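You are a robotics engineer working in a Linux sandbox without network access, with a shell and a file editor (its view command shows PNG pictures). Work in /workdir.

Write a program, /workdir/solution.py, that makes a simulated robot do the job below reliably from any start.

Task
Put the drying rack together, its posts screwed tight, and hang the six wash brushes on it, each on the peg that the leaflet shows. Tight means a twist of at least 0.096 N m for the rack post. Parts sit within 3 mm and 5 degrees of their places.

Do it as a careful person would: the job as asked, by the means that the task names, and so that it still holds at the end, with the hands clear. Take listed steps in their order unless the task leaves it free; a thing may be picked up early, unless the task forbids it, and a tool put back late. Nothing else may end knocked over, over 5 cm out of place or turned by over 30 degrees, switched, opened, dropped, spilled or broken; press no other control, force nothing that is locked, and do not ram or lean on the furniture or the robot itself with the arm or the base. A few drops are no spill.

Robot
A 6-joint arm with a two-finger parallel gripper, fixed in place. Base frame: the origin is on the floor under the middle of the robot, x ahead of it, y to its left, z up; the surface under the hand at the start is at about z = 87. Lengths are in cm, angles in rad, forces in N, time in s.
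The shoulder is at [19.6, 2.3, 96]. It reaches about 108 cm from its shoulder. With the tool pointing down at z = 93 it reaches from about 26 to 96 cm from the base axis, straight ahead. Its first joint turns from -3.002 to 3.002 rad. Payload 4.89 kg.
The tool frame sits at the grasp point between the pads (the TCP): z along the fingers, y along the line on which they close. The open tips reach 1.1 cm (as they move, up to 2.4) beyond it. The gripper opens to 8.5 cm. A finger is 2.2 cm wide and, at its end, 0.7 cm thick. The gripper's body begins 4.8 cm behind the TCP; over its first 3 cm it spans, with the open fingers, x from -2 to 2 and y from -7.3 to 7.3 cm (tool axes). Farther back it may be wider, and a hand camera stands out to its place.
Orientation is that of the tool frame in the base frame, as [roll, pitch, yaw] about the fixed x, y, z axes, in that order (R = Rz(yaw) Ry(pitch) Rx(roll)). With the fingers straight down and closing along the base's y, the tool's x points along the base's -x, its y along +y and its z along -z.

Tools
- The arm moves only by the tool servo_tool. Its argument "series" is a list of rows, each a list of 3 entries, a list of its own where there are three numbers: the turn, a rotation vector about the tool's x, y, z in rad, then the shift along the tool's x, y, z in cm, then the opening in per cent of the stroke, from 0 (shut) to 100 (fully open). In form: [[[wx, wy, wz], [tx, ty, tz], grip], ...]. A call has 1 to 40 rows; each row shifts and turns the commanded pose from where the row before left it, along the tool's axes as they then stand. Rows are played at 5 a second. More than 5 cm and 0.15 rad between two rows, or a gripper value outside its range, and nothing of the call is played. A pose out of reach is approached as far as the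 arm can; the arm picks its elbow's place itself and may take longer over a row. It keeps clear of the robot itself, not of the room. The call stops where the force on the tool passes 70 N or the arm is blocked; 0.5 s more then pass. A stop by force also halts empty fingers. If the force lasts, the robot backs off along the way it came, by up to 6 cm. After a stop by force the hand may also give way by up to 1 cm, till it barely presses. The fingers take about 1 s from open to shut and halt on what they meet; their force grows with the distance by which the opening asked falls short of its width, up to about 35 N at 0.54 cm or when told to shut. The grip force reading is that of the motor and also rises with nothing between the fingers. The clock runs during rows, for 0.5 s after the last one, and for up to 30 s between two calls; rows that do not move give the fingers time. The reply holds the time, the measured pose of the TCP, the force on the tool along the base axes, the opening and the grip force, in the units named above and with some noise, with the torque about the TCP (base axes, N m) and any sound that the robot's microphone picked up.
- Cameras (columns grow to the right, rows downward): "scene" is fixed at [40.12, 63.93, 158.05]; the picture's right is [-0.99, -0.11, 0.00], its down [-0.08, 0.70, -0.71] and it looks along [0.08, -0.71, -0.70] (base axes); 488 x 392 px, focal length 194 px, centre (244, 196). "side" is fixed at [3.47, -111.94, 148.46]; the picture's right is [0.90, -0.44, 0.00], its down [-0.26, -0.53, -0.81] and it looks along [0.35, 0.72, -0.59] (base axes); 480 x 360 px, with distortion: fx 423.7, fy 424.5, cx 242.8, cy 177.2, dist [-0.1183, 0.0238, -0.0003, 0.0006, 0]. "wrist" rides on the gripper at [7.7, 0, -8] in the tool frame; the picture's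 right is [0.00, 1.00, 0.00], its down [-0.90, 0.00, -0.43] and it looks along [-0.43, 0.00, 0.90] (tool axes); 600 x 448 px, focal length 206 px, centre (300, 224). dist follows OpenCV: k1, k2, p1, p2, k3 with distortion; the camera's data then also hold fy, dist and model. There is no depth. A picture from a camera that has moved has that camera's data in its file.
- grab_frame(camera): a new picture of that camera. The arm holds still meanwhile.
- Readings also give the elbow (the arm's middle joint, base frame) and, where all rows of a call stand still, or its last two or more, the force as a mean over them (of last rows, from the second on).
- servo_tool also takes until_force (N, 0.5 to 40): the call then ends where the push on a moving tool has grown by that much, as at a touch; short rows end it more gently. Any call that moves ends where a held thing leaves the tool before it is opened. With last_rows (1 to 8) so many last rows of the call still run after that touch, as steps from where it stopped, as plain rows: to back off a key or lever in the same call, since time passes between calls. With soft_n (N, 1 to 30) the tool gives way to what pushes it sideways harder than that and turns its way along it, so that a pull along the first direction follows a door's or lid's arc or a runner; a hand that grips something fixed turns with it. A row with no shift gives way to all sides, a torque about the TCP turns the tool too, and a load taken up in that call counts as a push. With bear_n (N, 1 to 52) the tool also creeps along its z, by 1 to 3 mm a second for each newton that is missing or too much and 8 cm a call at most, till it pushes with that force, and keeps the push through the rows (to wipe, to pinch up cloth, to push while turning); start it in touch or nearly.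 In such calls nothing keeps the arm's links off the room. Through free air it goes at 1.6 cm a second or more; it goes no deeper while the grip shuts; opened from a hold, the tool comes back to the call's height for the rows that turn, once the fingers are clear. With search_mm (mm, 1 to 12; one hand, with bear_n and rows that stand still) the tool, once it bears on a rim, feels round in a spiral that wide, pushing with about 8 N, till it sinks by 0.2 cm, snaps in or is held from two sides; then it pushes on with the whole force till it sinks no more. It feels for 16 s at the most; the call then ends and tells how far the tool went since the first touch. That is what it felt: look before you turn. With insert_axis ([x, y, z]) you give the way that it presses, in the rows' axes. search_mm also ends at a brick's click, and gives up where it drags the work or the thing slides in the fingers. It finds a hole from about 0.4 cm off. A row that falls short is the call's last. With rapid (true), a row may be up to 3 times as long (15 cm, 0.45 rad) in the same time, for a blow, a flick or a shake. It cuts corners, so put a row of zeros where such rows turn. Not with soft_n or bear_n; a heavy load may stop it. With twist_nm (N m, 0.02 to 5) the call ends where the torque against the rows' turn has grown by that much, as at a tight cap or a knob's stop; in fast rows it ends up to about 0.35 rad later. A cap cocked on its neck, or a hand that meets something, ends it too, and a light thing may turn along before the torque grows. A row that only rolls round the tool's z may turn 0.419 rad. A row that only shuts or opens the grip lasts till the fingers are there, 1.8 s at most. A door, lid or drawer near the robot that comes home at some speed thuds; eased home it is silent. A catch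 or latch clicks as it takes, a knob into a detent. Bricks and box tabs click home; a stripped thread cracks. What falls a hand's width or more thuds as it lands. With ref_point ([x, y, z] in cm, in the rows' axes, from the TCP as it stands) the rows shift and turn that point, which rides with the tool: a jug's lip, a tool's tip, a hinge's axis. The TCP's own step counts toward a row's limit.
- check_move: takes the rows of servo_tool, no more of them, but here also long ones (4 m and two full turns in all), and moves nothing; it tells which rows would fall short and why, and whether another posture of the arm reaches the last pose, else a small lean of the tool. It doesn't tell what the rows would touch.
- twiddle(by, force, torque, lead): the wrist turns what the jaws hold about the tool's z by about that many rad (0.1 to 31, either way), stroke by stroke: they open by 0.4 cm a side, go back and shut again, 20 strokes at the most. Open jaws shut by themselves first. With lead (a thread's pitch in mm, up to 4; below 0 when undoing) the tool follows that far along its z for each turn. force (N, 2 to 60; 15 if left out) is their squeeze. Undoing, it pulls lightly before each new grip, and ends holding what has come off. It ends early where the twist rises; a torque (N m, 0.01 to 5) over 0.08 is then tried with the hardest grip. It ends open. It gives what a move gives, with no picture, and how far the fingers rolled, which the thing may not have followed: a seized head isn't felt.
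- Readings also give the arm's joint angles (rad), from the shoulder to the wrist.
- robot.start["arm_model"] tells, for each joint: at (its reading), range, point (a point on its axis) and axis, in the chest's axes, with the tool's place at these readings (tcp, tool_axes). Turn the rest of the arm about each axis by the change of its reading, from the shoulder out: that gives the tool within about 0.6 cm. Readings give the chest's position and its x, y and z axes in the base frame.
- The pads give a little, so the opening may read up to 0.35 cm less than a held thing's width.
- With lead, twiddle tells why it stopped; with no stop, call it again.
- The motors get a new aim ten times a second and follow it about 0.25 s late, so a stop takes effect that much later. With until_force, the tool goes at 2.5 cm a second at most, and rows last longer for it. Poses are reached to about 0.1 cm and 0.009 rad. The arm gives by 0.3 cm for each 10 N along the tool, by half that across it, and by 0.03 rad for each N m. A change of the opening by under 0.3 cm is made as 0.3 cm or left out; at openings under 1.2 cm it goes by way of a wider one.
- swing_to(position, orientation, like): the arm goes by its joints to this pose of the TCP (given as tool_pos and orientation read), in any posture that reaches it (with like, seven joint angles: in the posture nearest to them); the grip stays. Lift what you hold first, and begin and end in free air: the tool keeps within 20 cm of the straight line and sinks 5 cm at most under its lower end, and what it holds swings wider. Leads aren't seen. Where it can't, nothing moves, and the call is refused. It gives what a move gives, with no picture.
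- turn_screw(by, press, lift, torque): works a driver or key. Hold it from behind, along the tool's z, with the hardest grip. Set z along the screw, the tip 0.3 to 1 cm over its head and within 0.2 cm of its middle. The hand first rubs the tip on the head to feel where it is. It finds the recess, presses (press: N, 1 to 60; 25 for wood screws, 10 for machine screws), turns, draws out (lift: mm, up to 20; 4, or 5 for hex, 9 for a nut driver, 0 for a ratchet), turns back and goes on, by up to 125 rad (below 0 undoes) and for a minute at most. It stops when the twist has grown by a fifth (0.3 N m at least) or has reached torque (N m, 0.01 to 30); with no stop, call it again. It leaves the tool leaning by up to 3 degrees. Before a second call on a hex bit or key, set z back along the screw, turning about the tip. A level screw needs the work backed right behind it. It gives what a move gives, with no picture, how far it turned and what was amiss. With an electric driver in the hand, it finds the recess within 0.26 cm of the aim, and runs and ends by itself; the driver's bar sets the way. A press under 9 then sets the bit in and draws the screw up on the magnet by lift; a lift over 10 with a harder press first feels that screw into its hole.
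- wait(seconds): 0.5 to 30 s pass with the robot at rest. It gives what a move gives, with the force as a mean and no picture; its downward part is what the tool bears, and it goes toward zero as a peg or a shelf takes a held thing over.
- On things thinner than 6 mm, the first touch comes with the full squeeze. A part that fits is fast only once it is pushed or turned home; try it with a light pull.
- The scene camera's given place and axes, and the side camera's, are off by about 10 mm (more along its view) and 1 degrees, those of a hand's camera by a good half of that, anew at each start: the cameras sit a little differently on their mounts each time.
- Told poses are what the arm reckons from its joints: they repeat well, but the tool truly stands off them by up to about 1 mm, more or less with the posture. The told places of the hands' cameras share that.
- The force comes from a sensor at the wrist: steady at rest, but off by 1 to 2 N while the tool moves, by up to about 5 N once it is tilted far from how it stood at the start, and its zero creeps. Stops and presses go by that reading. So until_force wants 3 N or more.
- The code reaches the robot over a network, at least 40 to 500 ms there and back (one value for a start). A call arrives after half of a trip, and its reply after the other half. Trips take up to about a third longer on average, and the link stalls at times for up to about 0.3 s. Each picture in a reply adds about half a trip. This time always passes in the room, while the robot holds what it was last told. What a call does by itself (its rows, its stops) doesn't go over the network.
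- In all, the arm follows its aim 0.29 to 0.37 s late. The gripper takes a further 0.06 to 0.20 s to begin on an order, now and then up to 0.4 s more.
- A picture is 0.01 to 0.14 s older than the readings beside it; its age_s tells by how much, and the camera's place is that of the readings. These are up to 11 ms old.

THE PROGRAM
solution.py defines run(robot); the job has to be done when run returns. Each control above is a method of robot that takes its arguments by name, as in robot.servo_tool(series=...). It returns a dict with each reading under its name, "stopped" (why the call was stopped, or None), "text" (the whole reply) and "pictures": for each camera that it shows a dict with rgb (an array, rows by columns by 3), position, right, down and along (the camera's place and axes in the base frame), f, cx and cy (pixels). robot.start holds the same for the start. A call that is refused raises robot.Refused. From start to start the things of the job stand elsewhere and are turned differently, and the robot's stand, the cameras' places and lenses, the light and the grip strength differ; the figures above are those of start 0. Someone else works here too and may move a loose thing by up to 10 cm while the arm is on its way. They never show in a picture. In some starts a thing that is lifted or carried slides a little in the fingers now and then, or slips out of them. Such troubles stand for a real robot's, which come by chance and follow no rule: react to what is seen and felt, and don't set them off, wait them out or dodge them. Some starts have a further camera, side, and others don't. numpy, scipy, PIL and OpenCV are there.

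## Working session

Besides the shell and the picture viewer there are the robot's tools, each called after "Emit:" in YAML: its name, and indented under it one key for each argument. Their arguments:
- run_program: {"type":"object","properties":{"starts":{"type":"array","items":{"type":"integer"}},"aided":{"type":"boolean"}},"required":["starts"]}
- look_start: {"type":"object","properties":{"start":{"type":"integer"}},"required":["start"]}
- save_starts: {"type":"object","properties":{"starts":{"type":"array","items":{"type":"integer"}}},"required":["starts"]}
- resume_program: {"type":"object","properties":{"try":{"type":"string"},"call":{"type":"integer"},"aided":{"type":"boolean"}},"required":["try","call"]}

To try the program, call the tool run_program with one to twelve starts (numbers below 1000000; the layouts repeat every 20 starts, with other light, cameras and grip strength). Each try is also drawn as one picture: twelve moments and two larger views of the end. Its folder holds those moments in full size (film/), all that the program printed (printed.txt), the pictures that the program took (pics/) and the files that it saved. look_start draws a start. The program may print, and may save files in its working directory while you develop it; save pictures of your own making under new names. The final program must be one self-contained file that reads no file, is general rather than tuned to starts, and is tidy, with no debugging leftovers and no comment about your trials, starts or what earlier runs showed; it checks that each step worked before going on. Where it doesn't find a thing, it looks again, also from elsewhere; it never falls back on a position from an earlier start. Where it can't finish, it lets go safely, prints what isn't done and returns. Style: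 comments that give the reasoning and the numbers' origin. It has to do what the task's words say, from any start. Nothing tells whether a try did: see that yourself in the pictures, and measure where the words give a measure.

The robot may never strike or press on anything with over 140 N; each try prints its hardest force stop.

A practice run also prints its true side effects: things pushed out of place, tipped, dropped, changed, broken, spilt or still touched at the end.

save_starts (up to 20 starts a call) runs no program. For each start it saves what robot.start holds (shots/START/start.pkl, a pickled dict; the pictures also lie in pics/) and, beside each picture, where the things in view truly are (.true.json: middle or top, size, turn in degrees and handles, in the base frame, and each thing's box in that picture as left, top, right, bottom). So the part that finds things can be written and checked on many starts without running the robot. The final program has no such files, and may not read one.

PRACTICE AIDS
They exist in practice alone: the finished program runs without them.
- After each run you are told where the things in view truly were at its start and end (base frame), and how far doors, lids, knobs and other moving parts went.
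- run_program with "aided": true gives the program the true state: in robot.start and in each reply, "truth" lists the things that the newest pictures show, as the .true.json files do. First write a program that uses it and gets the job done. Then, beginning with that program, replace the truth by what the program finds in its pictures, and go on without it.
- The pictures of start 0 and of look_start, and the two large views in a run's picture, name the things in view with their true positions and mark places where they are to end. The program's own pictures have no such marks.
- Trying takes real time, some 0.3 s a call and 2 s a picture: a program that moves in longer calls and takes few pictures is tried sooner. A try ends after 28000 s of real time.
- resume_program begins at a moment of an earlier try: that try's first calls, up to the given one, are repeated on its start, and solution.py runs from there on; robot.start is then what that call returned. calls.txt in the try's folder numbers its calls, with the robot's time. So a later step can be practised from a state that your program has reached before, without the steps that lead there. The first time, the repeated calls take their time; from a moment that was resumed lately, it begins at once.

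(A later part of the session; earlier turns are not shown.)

Emit:
run_program:
  starts: [337,336,329,332,321,325]
  aided: false

```text
start 337: the program ran to its end; ended at 835 s after 277 calls; force stops 0; side effects: none; picture: runs/041_start337/film.png
truly, at the start (base frame, cm): drying rack base middle [27.0, -67.8, 88.6], turned -144.0 degrees; drip dish middle [27.0, -51.7, 87.8], turned -129.0 degrees; drip dish middle [14.3, -63.9, 87.8], turned -136.0 degrees; peg rail middle [15.1, -50.1, 87.8], turned -140.0 degrees; red wash brush middle [38.8, -36.7, 88.5], turned -133.0 degrees; yellow wash brush middle [47.3, -27.8, 88.5], turned -133.0 degrees; green wash brush middle [33.5, -43.0, 88.5], turned -133.0 degrees; blue wash brush middle [44.8, -31.0, 88.5], turned -133.0 degrees; white wash brush middle [36.6, -40.2, 88.5], turned -133.0 degrees; black wash brush middle [42.3, -34.3, 88.5], turned -133.0 degrees; rack post middle [47.9, -46.6, 97.6], turned -122.0 degrees; rack post middle [44.5, -52.0, 97.6], turned -122.0 degrees; brush rest middle [41.1, -36.0, 87.6], turned -133.0 degrees; lid middle [62.2, -53.7, 103.7], turned 135.0 degrees; post holder middle [46.2, -49.3, 88.1], turned -122.0 degrees; glass storage jar middle [62.2, -53.7, 95.2], turned 135.0 degrees
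truly, at the end (base frame, cm): drying rack base middle [27.1, -67.9, 88.6], turned -144.0 degrees; drip dish middle [21.4, -69.9, 89.1], turned 36.0 degrees; drip dish middle [30.8, -63.1, 89.1], turned -144.0 degrees; peg rail middle [27.6, -68.6, 106.6], turned -144.0 degrees; red wash brush middle [34.5, -62.0, 99.6], turned -144.0 degrees; yellow wash brush middle [31.6, -64.3, 99.9], turned -143.0 degrees; green wash brush middle [28.4, -66.6, 100.0], turned -144.0 degrees; blue wash brush middle [25.3, -68.7, 100.2], turned -144.0 degrees; white wash brush middle [22.3, -71.0, 100.4], turned -144.0 degrees; black wash brush middle [19.3, -73.4, 100.6], turned -144.0 degrees; rack post middle [34.7, -65.4, 98.4], turned 6.0 degrees; rack post middle [22.4, -74.4, 98.4], turned 6.0 degrees; drying rack leaflet middle [43.7, -78.4, 100.3], turned -134.0 degrees; post holder middle [46.2, -49.3, 88.1], turned -122.0 degrees; dropper middle [8.5, -76.4, 87.7], turned 155.0 degrees; lid middle [62.2, -53.7, 103.7], turned 135.0 degrees
truly, parts that move: art cupboard drawer slides from 0 (shut) to 445 (open) mm: 0 at the start, 0 to 0 on the way, 0 at the end
right dish: the dish has to be taken another way
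right dish: the fingers shut to 3.6 cm on the dish
The rack is built, and the brushes hang on it.

start 336: the program ran to its end; ended at 935 s after 323 calls; force stops 0; side effects: none; picture: runs/041_start336/film.png
truly, at the start (base frame, cm): drying rack base middle [58.7, -69.8, 88.6], turned 98.0 degrees; drip dish middle [47.4, -56.9, 87.8], turned -102.0 degrees; drip dish middle [47.6, -73.2, 87.8], turned -80.0 degrees; peg rail middle [37.7, -69.2, 87.8], turned -81.0 degrees; red wash brush middle [41.1, -38.8, 88.5], turned -94.0 degrees; yellow wash brush middle [42.1, -26.5, 88.5], turned -94.0 degrees; green wash brush middle [41.0, -47.0, 88.5], turned -94.0 degrees; blue wash brush middle [42.2, -30.7, 88.5], turned -94.0 degrees; white wash brush middle [41.6, -42.9, 88.5], turned -94.0 degrees; black wash brush middle [42.4, -34.8, 88.5], turned -94.0 degrees; rack post middle [56.2, -41.7, 97.6], turned -95.0 degrees; rack post middle [55.6, -48.1, 97.6], turned -95.0 degrees; brush rest middle [42.4, -36.8, 87.6], turned -94.0 degrees
truly, at the end (base frame, cm): drying rack base middle [47.4, -62.4, 88.6], turned -82.0 degrees; drip dish middle [45.0, -56.9, 89.1], turned -82.0 degrees; drip dish middle [46.5, -68.3, 89.1], turned -83.0 degrees; peg rail middle [48.3, -62.3, 106.6], turned -82.0 degrees; red wash brush middle [45.8, -53.0, 99.6], turned -82.0 degrees; yellow wash brush middle [46.4, -56.8, 99.8], turned -83.0 degrees; green wash brush middle [47.0, -60.5, 100.0], turned -82.0 degrees; blue wash brush middle [47.3, -64.4, 100.2], turned -83.0 degrees; white wash brush middle [47.9, -68.1, 100.4], turned -83.0 degrees; black wash brush middle [48.3, -71.9, 100.6], turned -81.0 degrees; rack post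 middle [48.9, -54.5, 98.4], turned 99.0 degrees; rack post middle [50.9, -69.6, 98.4], turned 93.0 degrees; post holder middle [55.9, -44.9, 88.1], turned -95.0 degrees; brush rest middle [42.4, -36.8, 87.6], turned -94.0 degrees; dropper middle [50.0, -88.0, 87.7], turned -160.0 degrees; drying rack leaflet middle [77.0, -66.9, 100.3], turned -90.0 degrees
truly, parts that move: art cupboard drawer slides from 0 (shut) to 445 (open) mm: 0 at the start, 0 to 0 on the way, 0 at the end
rail: it slipped out of the fingers
blue brush: it slipped out of the fingers
blue brush: the blue brush has to be taken another way
The rack is built, and the brushes hang on it.

start 329: the program ran to its end; ended at 676 s after 243 calls; force stops 0; side effects: none; picture: runs/041_start329/film.png
truly, at the start (base frame, cm): drying rack base middle [35.3, -63.2, 88.6], turned -134.0 degrees; drip dish middle [34.9, -47.2, 87.8], turned -117.0 degrees; drip dish middle [24.7, -56.1, 87.8], turned -126.0 degrees; peg rail middle [21.4, -45.6, 87.8], turned -125.0 degrees; red wash brush middle [43.0, -30.0, 88.5], turned -134.0 degrees; yellow wash brush middle [51.6, -21.3, 88.5], turned -134.0 degrees; green wash brush middle [37.6, -36.2, 88.5], turned -134.0 degrees; blue wash brush middle [49.1, -24.5, 88.5], turned -134.0 degrees; white wash brush middle [40.7, -33.5, 88.5], turned -134.0 degrees; black wash brush middle [46.5, -27.7, 88.5], turned -134.0 degrees; rack post middle [51.1, -44.6, 97.6], turned -105.0 degrees; rack post middle [49.4, -50.8, 97.6], turned -105.0 degrees; brush rest middle [45.3, -29.4, 87.6], turned -134.0 degrees; post holder middle [50.3, -47.7, 88.1], turned -105.0 degrees; lid middle [69.3, -46.7, 103.7], turned 135.0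 degrees
truly, at the end (base frame, cm): drying rack base middle [35.4, -63.2, 88.6], turned -134.0 degrees; drip dish middle [38.2, -57.8, 89.1], turned -134.0 degrees; drip dish middle [30.1, -66.2, 89.1], turned -134.0 degrees; peg rail middle [36.0, -63.8, 106.6], turned -134.0 degrees; red wash brush middle [41.8, -56.2, 99.5], turned -134.0 degrees; yellow wash brush middle [39.3, -59.0, 99.8], turned -134.0 degrees; green wash brush middle [36.6, -61.7, 99.9], turned -134.0 degrees; blue wash brush middle [34.1, -64.5, 100.2], turned -135.0 degrees; white wash brush middle [31.3, -67.1, 100.4], turned -134.0 degrees; black wash brush middle [28.7, -69.8, 100.6], turned -134.0 degrees; rack post middle [42.4, -59.5, 98.4], turned 33.0 degrees; rack post middle [31.9, -70.4, 98.4], turned 32.0 degrees; drying rack leaflet middle [48.9, -73.9, 100.3], turned -134.0 degrees; post holder middle [50.3, -47.7, 88.1], turned -105.0 degrees; dropper middle [15.6, -69.3, 87.7], turned 155.0 degrees; lid middle [69.3, -46.7, 103.7], turned 135.0 degrees
truly, parts that move: art cupboard drawer slides from 0 (shut) to 445 (open) mm: 0 at the start, 0 to 0 on the way, 0 at the end
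left post: the post stopped 1.1 cm over its seat
The rack is built, and the brushes hang on it.

start 332: the program ran to its end; ended at 681 s after 225 calls; force stops 0; side effects: none; picture: runs/041_start332/film.png
truly, at the start (base frame, cm): drying rack base middle [38.0, -68.4, 88.6], turned -137.0 degrees; drip dish middle [36.2, -53.5, 87.8], turned 28.0 degrees; drip dish middle [24.1, -65.8, 87.8], turned -129.0 degrees; peg rail middle [24.3, -48.7, 87.8], turned 56.0 degrees; red wash brush middle [46.8, -35.9, 88.5], turned -127.0 degrees; yellow wash brush middle [54.4, -26.2, 88.5], turned -127.0 degrees; green wash brush middle [42.2, -42.7, 88.5], turned -127.0 degrees; blue wash brush middle [52.2, -29.7, 88.5], turned -127.0 degrees; white wash brush middle [45.0, -39.7, 88.5], turned -127.0 degrees; black wash brush middle [50.1, -33.3, 88.5], turned -127.0 degrees; rack post middle [56.7, -46.0, 97.6], turned -109.0 degrees; rack post middle [54.6, -52.0, 97.6], turned -109.0 degrees; brush rest middle [49.0, -35.0, 87.6], turned -127.0 degrees; post holder middle [55.6, -49.0, 88.1], turned -109.0 degrees
truly, at the end (base frame, cm): drying rack base middle [38.0, -68.5, 88.6], turned -137.0 degrees; drip dish middle [41.0, -63.3, 89.1], turned 43.0 degrees; drip dish middle [32.6, -71.2, 89.1], turned -137.0 degrees; peg rail middle [38.6, -69.1, 106.6], turned -137.0 degrees; red wash brush middle [44.7, -61.7, 99.6], turned -137.0 degrees; yellow wash brush middle [42.0, -64.4, 99.8], turned -137.0 degrees; green wash brush middle [39.2, -66.9, 100.1], turned -137.0 degrees; blue wash brush middle [36.3, -69.5, 100.2], turned -137.0 degrees; white wash brush middle [33.7, -72.2, 100.5], turned -137.0 degrees;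 black wash brush middle [30.8, -74.7, 100.6], turned -137.0 degrees; rack post middle [45.2, -65.1, 98.4], turned 28.0 degrees; rack post middle [34.2, -75.5, 98.4], turned 26.0 degrees; drying rack leaflet middle [50.0, -80.4, 100.3], turned -135.0 degrees; post holder middle [55.6, -49.0, 88.1], turned -109.0 degrees; lid middle [69.3, -53.7, 103.7], turned 135.0 degrees; dropper middle [15.6, -76.4, 87.7], turned 155.0 degrees
truly, parts that move: art cupboard drawer slides from 0 (shut) to 445 (open) mm: 0 at the start, 0 to 0 on the way, 0 at the end
The rack is built, and the brushes hang on it.

start 321: the program ran to its end; ended at 668 s after 232 calls; force stops 0; side effects: none; picture: runs/041_start321/film.png
truly, at the start (base frame, cm): drying rack base middle [43.5, -54.7, 88.6], turned -89.0 degrees; drip dish middle [32.7, -51.1, 87.8], turned -77.0 degrees; drip dish middle [30.1, -66.0, 87.8], turned -98.0 degrees; peg rail middle [20.8, -55.7, 87.8], turned -94.0 degrees; red wash brush middle [26.5, -31.8, 88.5], turned -94.0 degrees; yellow wash brush middle [27.6, -19.6, 88.5], turned -94.0 degrees; green wash brush middle [26.3, -40.0, 88.5], turned -94.0 degrees; blue wash brush middle [27.7, -23.7, 88.5], turned -94.0 degrees; white wash brush middle [27.0, -36.0, 88.5], turned -94.0 degrees; black wash brush middle [27.8, -27.8, 88.5], turned -94.0 degrees; rack post middle [40.7, -25.4, 97.6], turned -73.0 degrees; rack post middle [42.6, -31.5, 97.6], turned -73.0 degrees; lid middle [57.0, -24.0, 103.7], turned -180.0 degrees; post holder middle [41.7, -28.4, 88.1], turned -73.0 degrees; glass storage jar middle [57.0, -24.0, 95.2], turned -180.0 degrees; brush rest middle [27.8, -29.9, 87.6], turned -94.0 degrees
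truly, at the end (base frame, cm): drying rack base middle [43.4, -54.7, 88.6], turned -89.0 degrees; drip dish middle [41.7, -49.0, 89.1], turned -89.0 degrees; drip dish middle [41.8, -60.6, 89.1], turned -89.0 degrees; peg rail middle [44.4, -54.7, 106.6], turned -89.0 degrees; red wash brush middle [43.4, -45.3, 99.5], turned -91.0 degrees; yellow wash brush middle [43.2, -49.1, 99.7], turned -91.0 degrees; green wash brush middle [43.3, -52.9, 99.9], turned -88.0 degrees; blue wash brush middle [43.4, -56.7, 100.1], turned -89.0 degrees; white wash brush middle [43.6, -60.4, 100.3], turned -89.0 degrees; black wash brush middle [43.3, -64.3, 100.5], turned -89.0 degrees; rack post middle [45.8, -47.1, 98.4], turned 112.0 degrees; rack post middle [46.0, -62.3, 98.4], turned 111.0 degrees; drying rack leaflet middle [60.9, -59.0, 100.3], turned -87.0 degrees; brush rest middle [27.8, -29.9, 87.6], turned -94.0 degrees; post holder middle [41.7, -28.4, 88.1], turned -73.0 degrees; lid middle [57.0, -24.0, 103.7], turned -180.0 degrees
truly, parts that move: art cupboard drawer slides from 0 (shut) to 445 (open) mm: 0 at the start, 0 to 0 on the way, 0 at the end
rail: the rail lies too close to something for this grip
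The rack is built, and the brushes hang on it.

start 325: the program ran to its end; ended at 813 s after 288 calls; force stops 0; side effects: none; picture: runs/041_start325/film.png
truly, at the start (base frame, cm): drying rack base middle [43.4, -64.3, 88.6], turned 80.0 degrees; drip dish middle [31.4, -56.3, 87.8], turned -100.0 degrees; drip dish middle [31.0, -71.3, 87.8], turned -89.0 degrees; peg rail middle [22.2, -60.9, 87.8], turned 100.0 degrees; red wash brush middle [27.8, -36.9, 88.5], turned -81.0 degrees; yellow wash brush middle [26.1, -24.7, 88.5], turned -81.0 degrees; green wash brush middle [29.4, -45.0, 88.5], turned -81.0 degrees; blue wash brush middle [27.1, -28.7, 88.5], turned -81.0 degrees; white wash brush middle [29.2, -40.8, 88.5], turned -81.0 degrees; black wash brush middle [28.1, -32.7, 88.5], turned -81.0 degrees; rack post middle [42.8, -28.8, 97.6], turned -96.0 degrees; rack post middle [42.2, -35.2, 97.6], turned -96.0 degrees; brush rest middle [28.6, -34.7, 87.6], turned -81.0 degrees
truly, at the end (base frame, cm): drying rack base middle [41.2, -63.0, 88.6], turned -94.0 degrees; drip dish middle [39.8, -57.0, 89.1], turned -94.0 degrees; drip dish middle [39.1, -68.7, 89.1], turned -94.0 degrees; peg rail middle [42.1, -63.1, 106.6], turned -94.0 degrees; red wash brush middle [41.5, -53.5, 99.6], turned -94.0 degrees; yellow wash brush middle [41.3, -57.3, 99.8], turned -95.0 degrees; green wash brush middle [41.1, -61.1, 100.0], turned -95.0 degrees; blue wash brush middle [40.8, -64.8, 100.2], turned -94.0 degrees; white wash brush middle [40.8, -68.6, 100.4], turned -94.0 degrees; black wash brush middle [40.3, -72.5, 100.6], turned -94.0 degrees; rack post middle [44.2, -55.6, 98.4], turned 83.0 degrees; rack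 post middle [43.1, -70.7, 98.4], turned 82.0 degrees; drying rack leaflet middle [62.3, -61.5, 100.3], turned -90.0 degrees; brush rest middle [28.6, -34.7, 87.6], turned -81.0 degrees; dropper middle [35.0, -83.0, 87.7], turned -160.0 degrees; post holder middle [42.5, -32.0, 88.1], turned -96.0 degrees
truly, parts that move: art cupboard drawer slides from 0 (shut) to 445 (open) mm: 0 at the start, 0 to 0 on the way, 0 at the end
turn the base: it slipped out of the fingers
turn the base: it slipped out of the fingers
The rack is built, and the brushes hang on it.
```

View /workdir/runs/041_start321/film.png

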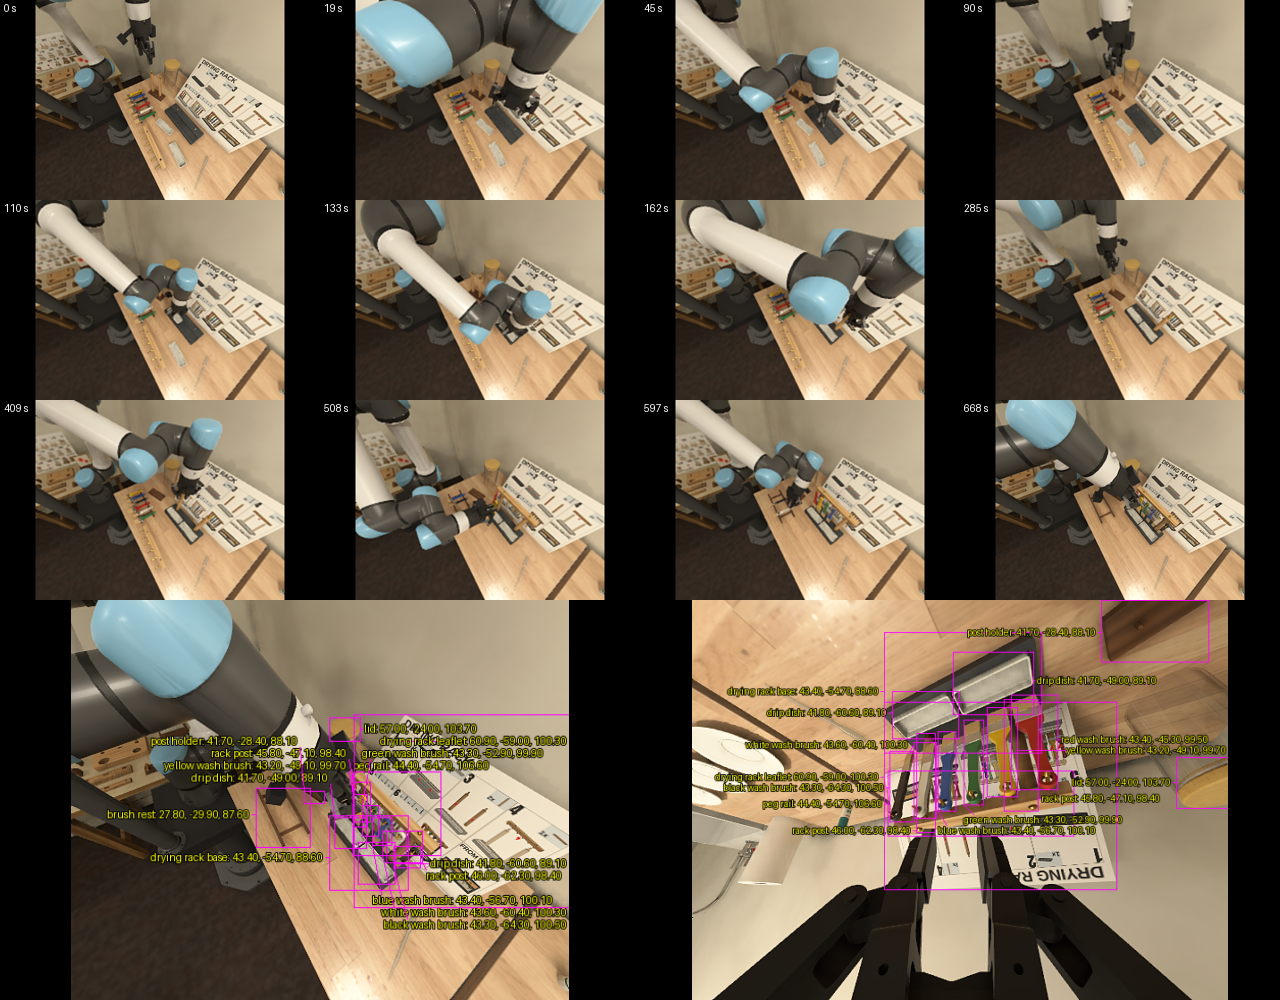

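Emit:
run_program:
  starts: [320,322,323,324,326,327,328]
  aided: false

```text
start 320: the program ran to its end; ended at 681 s after 232 calls; force stops 0; side effects: none; picture: runs/042_start320/film.png
truly, at the start (base frame, cm): drying rack base middle [46.4, -61.9, 88.6], turned -89.0 degrees; drip dish middle [36.7, -56.6, 87.8], turned -89.0 degrees; drip dish middle [36.4, -69.5, 87.8], turned -88.0 degrees; peg rail middle [27.7, -60.9, 87.8], turned -86.0 degrees; red wash brush middle [30.3, -35.8, 88.5], turned -87.0 degrees; yellow wash brush middle [29.9, -23.5, 88.5], turned -87.0 degrees; green wash brush middle [31.1, -44.0, 88.5], turned -87.0 degrees; blue wash brush middle [30.5, -27.6, 88.5], turned -87.0 degrees; white wash brush middle [31.3, -39.8, 88.5], turned -87.0 degrees; black wash brush middle [31.1, -31.6, 88.5], turned -87.0 degrees; rack post middle [47.8, -29.8, 97.6], turned -86.0 degrees; rack post middle [48.2, -36.2, 97.6], turned -86.0 degrees; brush rest middle [31.4, -33.7, 87.6], turned -87.0 degrees; post holder middle [48.0, -33.0, 88.1], turned -86.0 degrees; lid middle [62.0, -29.0, 103.7], turned -180.0 degrees; drying rack leaflet middle [64.0, -57.5, 100.3], turned -90.0 degrees
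truly, at the end (base frame, cm): drying rack base middle [46.5, -61.9, 88.6], turned -89.0 degrees; drip dish middle [44.6, -56.1, 89.1], turned -89.0 degrees; drip dish middle [44.9, -67.7, 89.1], turned -89.0 degrees; peg rail middle [47.3, -61.8, 106.6], turned -89.0 degrees; red wash brush middle [45.9, -52.3, 99.6], turned -88.0 degrees; yellow wash brush middle [46.0, -56.2, 99.8], turned -89.0 degrees; green wash brush middle [46.1, -59.9, 100.0], turned -88.0 degrees; blue wash brush middle [46.2, -63.7, 100.2], turned -88.0 degrees; white wash brush middle [46.3, -67.6, 100.4], turned -89.0 degrees; black wash brush middle [46.4, -71.4, 100.6], turned -89.0 degrees; rack post middle [48.8, -54.2, 98.4], turned 103.0 degrees; rack post middle [49.1, -69.4, 98.4], turned 101.0 degrees; drying rack leaflet middle [64.0, -57.5, 100.3], turned -90.0 degrees; dropper middle [40.0, -83.0, 87.7], turned -160.0 degrees; brush rest middle [31.4, -33.7, 87.6], turned -87.0 degrees; post holder middle [48.0, -33.0, 88.1], turned -86.0 degrees
truly, parts that move: art cupboard drawer slides from 0 (shut) to 445 (open) mm: 0 at the start, 0 to 0 on the way, 0 at the end
The rack is built, and the brushes hang on it.

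start 322: the program ran to its end; ended at 839 s after 287 calls; force stops 0; side effects: none; picture: runs/042_start322/film.png
truly, at the start (base frame, cm): drying rack base middle [54.7, -66.8, 88.6], turned -96.0 degrees; drip dish middle [43.3, -60.8, 87.8], turned -103.0 degrees; drip dish middle [44.8, -73.7, 87.8], turned -92.0 degrees; peg rail middle [32.8, -66.8, 87.8], turned -89.0 degrees; red wash brush middle [36.2, -38.0, 88.5], turned -102.0 degrees; yellow wash brush middle [39.0, -26.0, 88.5], turned -102.0 degrees; green wash brush middle [35.0, -46.2, 88.5], turned -102.0 degrees; blue wash brush middle [38.5, -30.1, 88.5], turned -102.0 degrees; white wash brush middle [36.2, -42.2, 88.5], turned -102.0 degrees; black wash brush middle [38.1, -34.2, 88.5], turned -102.0 degrees; rack post middle [55.0, -39.7, 97.6], turned -117.0 degrees; rack post middle [52.2, -45.4, 97.6], turned -117.0 degrees; brush rest middle [37.8, -36.3, 87.6], turned -102.0 degrees; post holder middle [53.6, -42.5, 88.1], turned -117.0 degrees; lid middle [67.0, -34.0, 103.7], turned -180.0 degrees; glass storage jar middle [67.0, -34.0, 95.2], turned -180.0 degrees
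truly, at the end (base frame, cm): drying rack base middle [47.5, -63.0, 88.6], turned -96.0 degrees; drip dish middle [46.4, -57.1, 89.1], turned -96.0 degrees; drip dish middle [45.2, -68.6, 89.1], turned -96.0 degrees; peg rail middle [48.4, -63.1, 106.6], turned -96.0 degrees; red wash brush middle [48.4, -53.6, 99.5], turned -95.0 degrees; yellow wash brush middle [47.5, -57.3, 99.7], turned -82.0 degrees; green wash brush middle [47.4, -61.0, 99.9], turned 84.0 degrees; blue wash brush middle [47.3, -64.9, 100.2], turned -96.0 degrees; white wash brush middle [46.8, -68.8, 100.3], turned -95.0 degrees; black wash brush middle [46.4, -72.4, 100.5], turned -96.0 degrees; rack post middle [50.8, -55.7, 98.4], turned 63.0 degrees; rack post middle [49.2, -70.8, 98.4], turned 58.0 degrees; post holder middle [53.6, -42.5, 88.1], turned -117.0 degrees; brush rest middle [37.8, -36.3, 87.6], turned -102.0 degrees; drying rack leaflet middle [72.3, -66.5, 100.3], turned -90.0 degrees; lid middle [67.0, -34.0, 103.7], turned -180.0 degrees
truly, parts that move: art cupboard drawer slides from 0 (shut) to 445 (open) mm: 0 at the start, 0 to 0 on the way, 0 at the end
green brush: it slipped out of the fingers
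green brush: the green brush has to be taken another way
green brush: it slipped out of the fingers
The rack is built, and the brushes hang on it.

start 323: the program ran to its end; ended at 752 s after 245 calls; force stops 0; side effects: none; picture: runs/042_start323/film.png
truly, at the start (base frame, cm): drying rack base middle [47.2, -70.2, 88.6], turned -99.0 degrees; drip dish middle [35.9, -57.8, 87.8], turned -96.0 degrees; drip dish middle [35.7, -74.0, 87.8], turned -83.0 degrees; peg rail middle [27.8, -73.6, 87.8], turned -89.0 degrees; red wash brush middle [32.6, -40.4, 88.5], turned -89.0 degrees; yellow wash brush middle [32.7, -28.1, 88.5], turned -89.0 degrees; green wash brush middle [33.1, -48.6, 88.5], turned -89.0 degrees; blue wash brush middle [33.1, -32.2, 88.5], turned -89.0 degrees; white wash brush middle [33.4, -44.5, 88.5], turned -89.0 degrees; black wash brush middle [33.6, -36.3, 88.5], turned -89.0 degrees; rack post middle [45.3, -34.4, 97.6], turned -86.0 degrees; rack post middle [45.7, -40.7, 97.6], turned -86.0 degrees
truly, at the end (base frame, cm): drying rack base middle [44.7, -65.0, 88.6], turned -100.0 degrees; drip dish middle [44.0, -59.0, 89.1], turned -100.0 degrees; drip dish middle [42.0, -70.3, 89.1], turned -100.0 degrees; peg rail middle [45.6, -65.1, 106.6], turned -100.0 degrees; red wash brush middle [46.4, -55.6, 99.6], turned -101.0 degrees; yellow wash brush middle [45.5, -59.3, 99.8], turned -101.0 degrees; green wash brush middle [44.8, -63.0, 100.0], turned -101.0 degrees; blue wash brush middle [44.2, -66.8, 100.2], turned -101.0 degrees; white wash brush middle [43.8, -70.5, 100.4], turned -100.0 degrees; black wash brush middle [42.7, -74.2, 100.6], turned -100.0 degrees; rack post middle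 [48.5, -58.0, 98.4], turned 90.0 degrees; rack post middle [45.8, -72.9, 98.4], turned 91.0 degrees; drying rack leaflet middle [66.0, -67.0, 100.3], turned -92.0 degrees; brush rest middle [33.8, -38.3, 87.6], turned -89.0 degrees; post holder middle [45.5, -37.5, 88.1], turned -86.0 degrees; lid middle [62.0, -34.0, 103.7], turned 180.0 degrees
truly, parts that move: art cupboard drawer slides from 0 (shut) to 445 (open) mm: 0 at the start, 0 to 0 on the way, 0 at the end
The rack is built, and the brushes hang on it.

start 324: the program ran to its end; ended at 679 s after 224 calls; force stops 0; side effects: none; picture: runs/042_start324/film.png
truly, at the start (base frame, cm): drying rack base middle [47.4, -58.2, 88.6], turned -85.0 degrees; drip dish middle [37.1, -51.6, 87.8], turned -91.0 degrees; drip dish middle [36.5, -64.7, 87.8], turned -98.0 degrees; peg rail middle [26.8, -62.0, 87.8], turned -97.0 degrees; red wash brush middle [33.2, -29.7, 88.5], turned -80.0 degrees; yellow wash brush middle [31.3, -17.6, 88.5], turned -80.0 degrees; green wash brush middle [34.9, -37.7, 88.5], turned -80.0 degrees; blue wash brush middle [32.4, -21.5, 88.5], turned -80.0 degrees; white wash brush middle [34.6, -33.6, 88.5], turned -80.0 degrees; black wash brush middle [33.5, -25.5, 88.5], turned -80.0 degrees; rack post middle [50.1, -23.7, 97.6], turned -106.0 degrees; rack post middle [48.4, -29.9, 97.6], turned -106.0 degrees; brush rest middle [34.0, -27.5, 87.6], turned -80.0 degrees; post holder middle [49.3, -26.8, 88.1], turned -106.0 degrees
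truly, at the end (base frame, cm): drying rack base middle [47.4, -58.2, 88.6], turned -85.0 degrees; drip dish middle [45.3, -52.5, 89.1], turned -85.0 degrees; drip dish middle [46.3, -64.1, 89.1], turned -85.0 degrees; peg rail middle [48.3, -58.1, 106.6], turned -85.0 degrees; red wash brush middle [46.1, -48.7, 99.6], turned -85.0 degrees; yellow wash brush middle [46.5, -52.5, 99.8], turned -85.0 degrees; green wash brush middle [46.8, -56.3, 100.0], turned -85.0 degrees; blue wash brush middle [47.3, -60.1, 100.2], turned -85.0 degrees; white wash brush middle [47.6, -63.8, 100.4], turned -85.0 degrees; black wash brush middle [47.7, -67.6, 100.6], turned -85.0 degrees; rack post middle [49.2, -50.4, 98.4], turned 87.0 degrees; rack post middle [50.5, -65.5, 98.4], turned 79.0 degrees; drying rack leaflet middle [66.4, -57.1, 100.3], turned -92.0 degrees; dropper middle [40.0, -78.0, 87.7], turned -160.0 degrees; brush rest middle [34.0, -27.5, 87.6], turned -80.0 degrees; lid middle [62.0, -24.0, 103.7], turned -180.0 degrees
truly, parts that move: art cupboard drawer slides from 0 (shut) to 445 (open) mm: 0 at the start, 0 to 0 on the way, 0 at the end
The rack is built, and the brushes hang on it.

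start 326: the program ran to its end; ended at 838 s after 254 calls; force stops 0; side effects: none; picture: runs/042_start326/film.png
truly, at the start (base frame, cm): drying rack base middle [55.6, -58.3, 88.6], turned -92.0 degrees; drip dish middle [39.8, -49.3, 87.8], turned -77.0 degrees; drip dish middle [44.9, -63.1, 87.8], turned -78.0 degrees; peg rail middle [30.7, -56.9, 87.8], turned 95.0 degrees; red wash brush middle [35.2, -30.2, 88.5], turned -95.0 degrees; yellow wash brush middle [36.6, -18.0, 88.5], turned -95.0 degrees; green wash brush middle [34.9, -38.4, 88.5], turned -95.0 degrees; blue wash brush middle [36.6, -22.1, 88.5], turned -95.0 degrees; white wash brush middle [35.7, -34.4, 88.5], turned -95.0 degrees; black wash brush middle [36.6, -26.3, 88.5], turned -95.0 degrees; rack post middle [56.5, -31.6, 97.6], turned -113.0 degrees; rack post middle [54.0, -37.4, 97.6], turned -113.0 degrees; brush rest middle [36.6, -28.3, 87.6], turned -95.0 degrees
truly, at the end (base frame, cm): drying rack base middle [54.8, -57.5, 88.6], turned -92.0 degrees; drip dish middle [53.2, -51.7, 89.1], turned -92.0 degrees; drip dish middle [52.9, -63.2, 89.1], turned -92.0 degrees; peg rail middle [55.7, -57.5, 106.6], turned -92.0 degrees; red wash brush middle [54.8, -48.0, 99.6], turned -92.0 degrees; yellow wash brush middle [54.7, -51.8, 99.8], turned -91.0 degrees; green wash brush middle [54.6, -55.6, 100.0], turned -92.0 degrees; blue wash brush middle [54.4, -59.4, 100.2], turned -93.0 degrees; white wash brush middle [54.5, -63.3, 100.4], turned -92.0 degrees; black wash brush middle [54.2, -66.9, 100.6], turned -92.0 degrees; rack post middle [57.5, -50.0, 98.4], turned 66.0 degrees; rack post middle [57.0, -65.2, 98.4], turned 65.0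 degrees; drying rack leaflet middle [72.2, -56.5, 100.3], turned -90.0 degrees; post holder middle [55.2, -34.5, 88.1], turned -113.0 degrees; dropper middle [45.0, -78.0, 87.7], turned -160.0 degrees; lid middle [67.0, -24.0, 103.7], turned 180.0 degrees
truly, parts that move: art cupboard drawer slides from 0 (shut) to 445 (open) mm: 0 at the start, 0 to 0 on the way, 0 at the end
left dish: the dish is not where it was
The rack is built, and the brushes hang on it.

start 327: the program ran to its end; ended at 765 s after 237 calls; force stops 0; side effects: none; picture: runs/042_start327/film.png
truly, at the start (base frame, cm): drying rack base middle [49.3, -67.3, 88.6], turned -91.0 degrees; drip dish middle [36.4, -58.5, 87.8], turned -92.0 degrees; drip dish middle [38.9, -76.2, 87.8], turned -79.0 degrees; peg rail middle [28.9, -64.6, 87.8], turned -88.0 degrees; red wash brush middle [36.7, -39.0, 88.5], turned -87.0 degrees; yellow wash brush middle [36.3, -26.7, 88.5], turned -87.0 degrees; green wash brush middle [37.5, -47.2, 88.5], turned -87.0 degrees; blue wash brush middle [36.9, -30.8, 88.5], turned -87.0 degrees; white wash brush middle [37.7, -43.1, 88.5], turned -87.0 degrees; black wash brush middle [37.5, -34.9, 88.5], turned -87.0 degrees; rack post middle [50.9, -34.5, 97.6], turned -82.0 degrees; rack post middle [51.7, -40.9, 97.6], turned -82.0 degrees; brush rest middle [37.8, -36.9, 87.6], turned -87.0 degrees
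truly, at the end (base frame, cm): drying rack base middle [45.2, -64.2, 88.6], turned -91.0 degrees; drip dish middle [43.6, -58.4, 89.1], turned -91.0 degrees; drip dish middle [43.4, -69.9, 89.1], turned -91.0 degrees; peg rail middle [46.1, -64.2, 106.6], turned -91.0 degrees; red wash brush middle [45.0, -54.7, 99.6], turned -92.0 degrees; yellow wash brush middle [44.8, -58.5, 99.8], turned -91.0 degrees; green wash brush middle [44.9, -62.3, 100.0], turned -91.0 degrees; blue wash brush middle [44.7, -66.0, 100.2], turned -91.0 degrees; white wash brush middle [44.8, -70.0, 100.4], turned -91.0 degrees; black wash brush middle [44.6, -73.7, 100.6], turned -91.0 degrees; rack post middle [47.9, -56.7, 98.4], turned 103.0 degrees; rack post middle [47.6, -71.9, 98.4], turned 104.0 degrees; drying rack leaflet middle [66.8, -63.2, 100.3], turned -91.0 degrees; brush rest middle [37.8, -36.9, 87.6], turned -87.0 degrees; lid middle [62.0, -34.0, 103.7], turned -180.0 degrees; dropper middle [40.0, -88.0, 87.7], turned -160.0 degrees
truly, parts that move: art cupboard drawer slides from 0 (shut) to 445 (open) mm: 0 at the start, 0 to 0 on the way, 0 at the end
The rack is built, and the brushes hang on it.

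start 328: the program ran to its end; ended at 721 s after 238 calls; force stops 0; side effects: none; picture: runs/042_start328/film.png
truly, at the start (base frame, cm): drying rack base middle [49.8, -53.8, 88.6], turned -91.0 degrees; drip dish middle [37.9, -46.0, 87.8], turned -81.0 degrees; drip dish middle [37.2, -60.0, 87.8], turned -60.0 degrees; peg rail middle [26.8, -54.3, 87.8], turned -85.0 degrees; red wash brush middle [33.6, -28.1, 88.5], turned -87.0 degrees; yellow wash brush middle [33.1, -15.8, 88.5], turned -87.0 degrees; green wash brush middle [34.4, -36.2, 88.5], turned -87.0 degrees; blue wash brush middle [33.7, -19.8, 88.5], turned -87.0 degrees; white wash brush middle [34.6, -32.1, 88.5], turned -87.0 degrees; black wash brush middle [34.3, -23.9, 88.5], turned -87.0 degrees; rack post middle [46.8, -26.0, 97.6], turned -79.0 degrees; rack post middle [48.0, -32.3, 97.6], turned -79.0 degrees
truly, at the end (base frame, cm): drying rack base middle [49.7, -53.7, 88.6], turned -91.0 degrees; drip dish middle [48.2, -47.9, 89.1], turned -91.0 degrees; drip dish middle [47.9, -59.5, 89.1], turned -91.0 degrees; peg rail middle [50.6, -53.7, 106.6], turned -91.0 degrees; red wash brush middle [49.6, -44.2, 99.6], turned -91.0 degrees; yellow wash brush middle [49.5, -47.9, 99.9], turned -92.0 degrees; green wash brush middle [49.4, -51.8, 100.0], turned -92.0 degrees; blue wash brush middle [49.3, -55.6, 100.2], turned -92.0 degrees; white wash brush middle [49.3, -59.5, 100.4], turned -91.0 degrees; black wash brush middle [49.2, -63.3, 100.6], turned -91.0 degrees; rack post middle [52.4, -46.2, 98.4], turned 109.0 degrees; rack post middle [52.0, -61.4, 98.4], turned 108.0 degrees; drying rack leaflet middle [66.5, -56.5, 100.3],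 turned -91.0 degrees; lid middle [62.0, -24.0, 103.7], turned 180.0 degrees; post holder middle [47.4, -29.1, 88.1], turned -79.0 degrees; brush rest middle [34.6, -25.9, 87.6], turned -87.0 degrees
truly, parts that move: art cupboard drawer slides from 0 (shut) to 445 (open) mm: 0 at the start, 0 to 0 on the way, 0 at the end
The rack is built, and the brushes hang on it.
```

View /workdir/runs/042_start322/film.png

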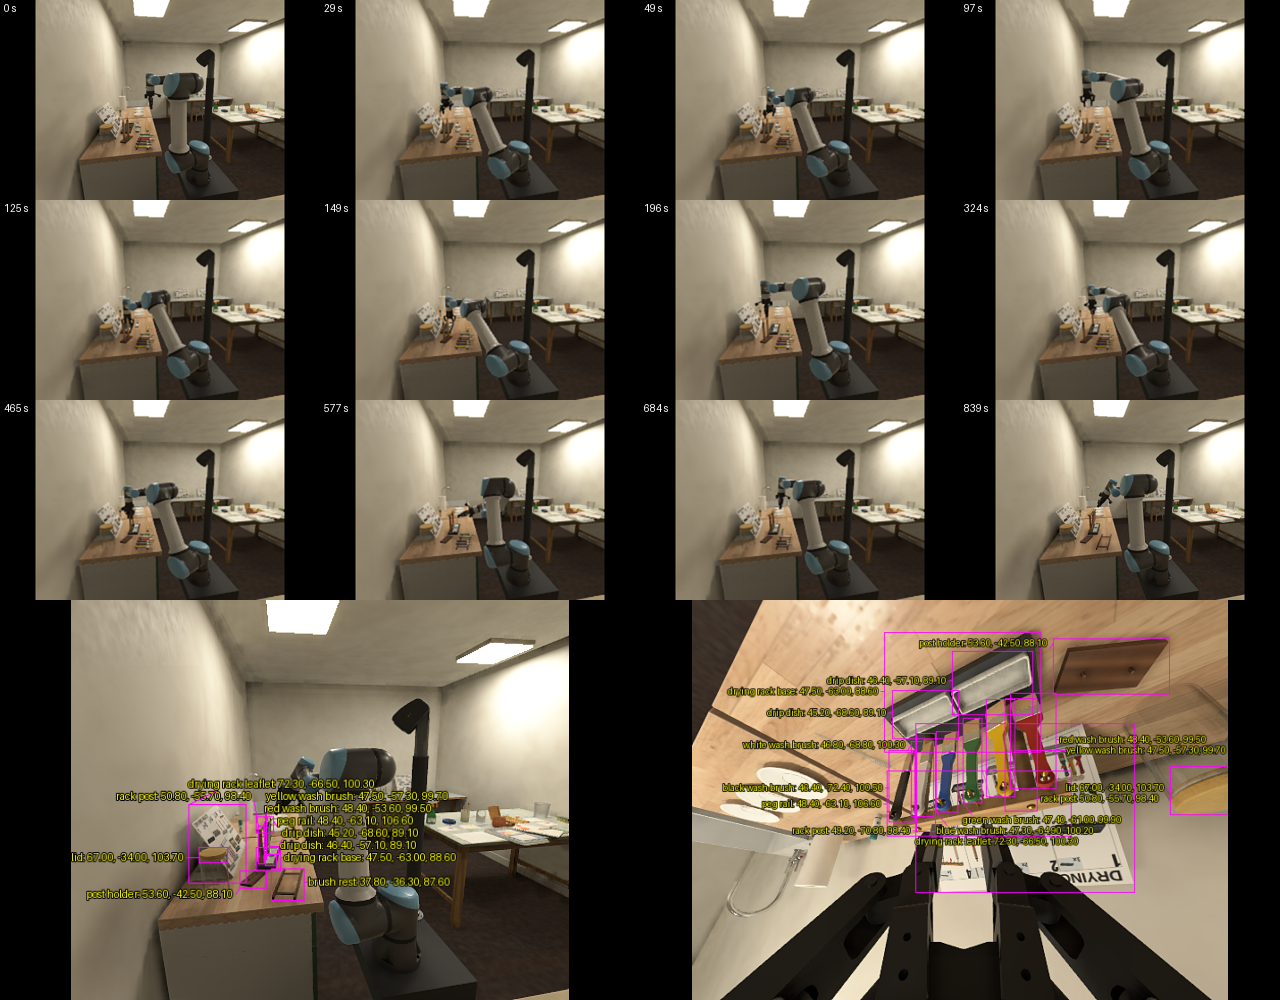

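```bash
cd /workdir && ls runs/042_start322/pics | tr '\n' ' ' | cut -c1-1500; echo; cat runs/042_start322/printed.txt; cat tools/log.py; grep -n grab runs/042_start322/calls.txt | tail -48 | tr '\n' ';'
```

```text
000_scene.json 000_scene.png 000_side.json 000_side.png 000_wrist.json 000_wrist.png 002_wrist.json 002_wrist.png 005_wrist.json 005_wrist.png 007_wrist.json 007_wrist.png 010_wrist.json 010_wrist.png 013_wrist.json 013_wrist.png 016_wrist.json 016_wrist.png 019_wrist.json 019_wrist.png 022_wrist.json 022_wrist.png 024_wrist.json 024_wrist.png 027_wrist.json 027_wrist.png 035_wrist.json 035_wrist.png 037_wrist.json 037_wrist.png 040_wrist.json 040_wrist.png 044_wrist.json 044_wrist.png 051_wrist.json 051_wrist.png 054_wrist.json 054_wrist.png 064_wrist.json 064_wrist.png 066_wrist.json 066_wrist.png 074_wrist.json 074_wrist.png 076_wrist.json 076_wrist.png 082_wrist.json 082_wrist.png 086_wrist.json 086_wrist.png 096_wrist.json 096_wrist.png 099_wrist.json 099_wrist.png 107_wrist.json 107_wrist.png 120_wrist.json 120_wrist.png 122_wrist.json 122_wrist.png 129_wrist.json 129_wrist.png 142_wrist.json 142_wrist.png 145_wrist.json 145_wrist.png 153_wrist.json 153_wrist.png 155_wrist.json 155_wrist.png 161_wrist.json 161_wrist.png 166_wrist.json 166_wrist.png 172_wrist.json 172_wrist.png 174_wrist.json 174_wrist.png 180_wrist.json 180_wrist.png 183_wrist.json 183_wrist.png 189_wrist.json 189_wrist.png 191_wrist.json 191_wrist.png 198_wrist.json 198_wrist.png 200_wrist.json 200_wrist.png 209_wrist.json 209_wrist.png 211_wrist.json 211_wrist.png 214_wrist.json 214_wrist.png 216_wrist.json 216_wrist.png 218_wrist.json 218_wrist.png 229_wrist.json 229_wrist.png 231_wrist.json 231_wris

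green brush: it slipped out of the fingers
green brush: the green brush has to be taken another way
green brush: it slipped out of the fingers
The rack is built, and the brushes hang on it.
from dev import *
L=load('a_geom','b_arm','c_vision','c_search','d_parts','e_room','f_bench','g_job'); globals().update(L)
class Fake:
    def __init__(s,start): s.start=start
def open_log(run,start=None):
    import re
    run=glob.glob('/workdir/runs/%s*'%run)[0]
    G=pickle.load(open(run+'/log.pkl','rb'))
    n=int(re.search(r'start(\d+)',run).group(1))%20
    job=Job(Fake(pickle.load(open('/workdir/shots/%d/start.pkl'%n,'rb'))))
    job.lens=Lens(G[0]['told']); job.G=G
    if int(run.split('/')[-1][:3])<=18:
        D=shift(z=-.05)
        for g in G:
            g['desk']=D@g['desk']; st=[]
            for k,(T,lost,seat) in enumerate(g['state']):
                if T is not None and seat is None and k!=g['held']: T=D@T
                if seat is not None: seat=shift(z=-.05 if k>=6 else .05)@seat
                st.append((T,lost,seat))
            g['state']=st
    return job
def view_of(job,n):
    g=job.G[n]
    v=View(dict(rgb=cv2.imdecode(g['jpg'],1),f=g['f'],cx=g['centre'][0]+.5,cy=g['centre'][1]+.5),g['hand'],g['width'],job.lens); v.n=n; v.truth=g['truth']
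    return v
def restore(job,n):
    g=job.G[n]
    job.lens.mount=g['mount']; job.lens.doubt_px=g['doubt_px']; job.desk=g['desk']; job.fixtures=list(g['fixtures'])
    for t,(T,lost,seat) in zip(job.things,g['state']): t.T,t.lost,t.seat=T,lost,seat
    job.held=job.things[g['held']] if g['held'] is not None else None; job.hold=g['hold']
    if g['grip']:
        job.grip=Grip((0,0,0),1,1); vars(job.grip).update(g['grip'])
    job.arm.T=g['hand'].copy(); job.arm.aim=g['hand'].copy(); job.arm.width=g['width']
    return view_of(job,n)
def show(job,v,things,**k):
    return draw(L,v.behind([]),[],**k) if not things else _show(job,v,things,**k)
def _show(job,view,things,k=3,pad=20,label=None,gamma=1,crop=True):
    im=cv2.resize(np.clip(255*(view.rgb[:,:,::-1]/255)**gamma,0,255).astype(np.uint8),None,fx=k,fy=k,interpolation=cv2.INTER_CUBIC); allp=[]
    for th in things:
        th,T=th if isinstance(th,tuple) else (th,th.T)
        v=view.behind(job.blocks(th,*[o for o in job.things if o.lost]))
        t=Trace(th.part.edges,T,v,3)
        if not t.count: continue
        o,s=t.nearest(0.7); allp.append(t.uv)
        for p,oo,ss in zip(t.uv,o,s):
            cv2.circle(im,tuple(np.rint(((p+0.5)*k-0.5)*8).astype(int)),7,(0,255,0) if abs(oo)<0.6 and ss>0.3 else (255,0,255),-1,cv2.LINE_AA,3)
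    if crop and allp:
        p=np.vstack(allp); a=np.maximum(p.min(0)-pad,0).astype(int)*k; b=(p.max(0)+pad).astype(int)*k
        im=im[a[1]:b[1],a[0]:b[0]].copy()
    cv2.putText(im,label or 'v%d'%view.n,(5,18),0,.55,(0,255,255),2)
    return im
97:97 338.7 s grab_frame;103:103 354.3 s grab_frame;113:113 474.1 s grab_frame;116:116 481.0 s grab_frame;123:123 493.3 s grab_frame;125:125 495.6 s grab_frame;131:131 508.5 s grab_frame;135:135 521.9 s grab_frame;141:141 534.0 s grab_frame;143:143 536.0 s grab_frame;149:149 547.0 s grab_frame;151:151 552.1 s grab_frame;157:157 564.3 s grab_frame;159:159 566.2 s grab_frame;165:165 577.1 s grab_frame;167:167 585.1 s grab_frame;176:176 602.3 s grab_frame;178:178 606.8 s grab_frame;180:180 614.0 s grab_frame;182:182 618.2 s grab_frame;184:184 621.8 s grab_frame;194:194 648.5 s grab_frame;196:196 652.7 s grab_frame;198:198 657.0 s grab_frame;200:200 661.2 s grab_frame;202:202 664.0 s grab_frame;211:211 684.3 s grab_frame;213:213 688.5 s grab_frame;215:215 696.1 s grab_frame;217:217 700.2 s grab_frame;219:219 703.6 s grab_frame;225:225 715.6 s grab_frame;227:227 717.5 s grab_frame;233:233 728.3 s grab_frame;235:235 733.1 s grab_frame;241:241 745.9 s grab_frame;243:243 747.8 s grab_frame;249:249 758.3 s grab_frame;251:251 764.7 s grab_frame;257:257 779.6 s grab_frame;259:259 781.5 s grab_frame;267:267 794.9 s grab_frame;269:269 802.4 s grab_frame;275:275 815.3 s grab_frame;277:277 817.2 s grab_frame;283:283 828.1 s grab_frame;285:285 836.0 s grab_frame;287:287 839.1 s grab_frame;
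```

```bash
cd /workdir && python3 - <<'EOF'
import cv2,glob,numpy as np,re
d='runs/042_start322/'
calls=[int(l.split()[0]) for l in open(d+'calls.txt') if 'grab' in l]
pics=sorted(glob.glob(d+'pics/*_wrist.png'))[1:]
print(len(calls),len(pics))
m=dict(zip(calls,pics))
ims=[]
for c in (149,159,165,225,227,233,285,287):
    im=cv2.imread(m[c]); im=im[0:300,130:470]; im=cv2.resize(im,None,fx=1.15,fy=1.15,interpolation=cv2.INTER_CUBIC); cv2.putText(im,str(c),(5,18),0,.6,(0,255,255),2); ims.append(im)
cv2.imwrite('my/v322.png',np.vstack([np.hstack(ims[:4]),np.hstack(ims[4:])]))
EOF
```

```text
74 74
```

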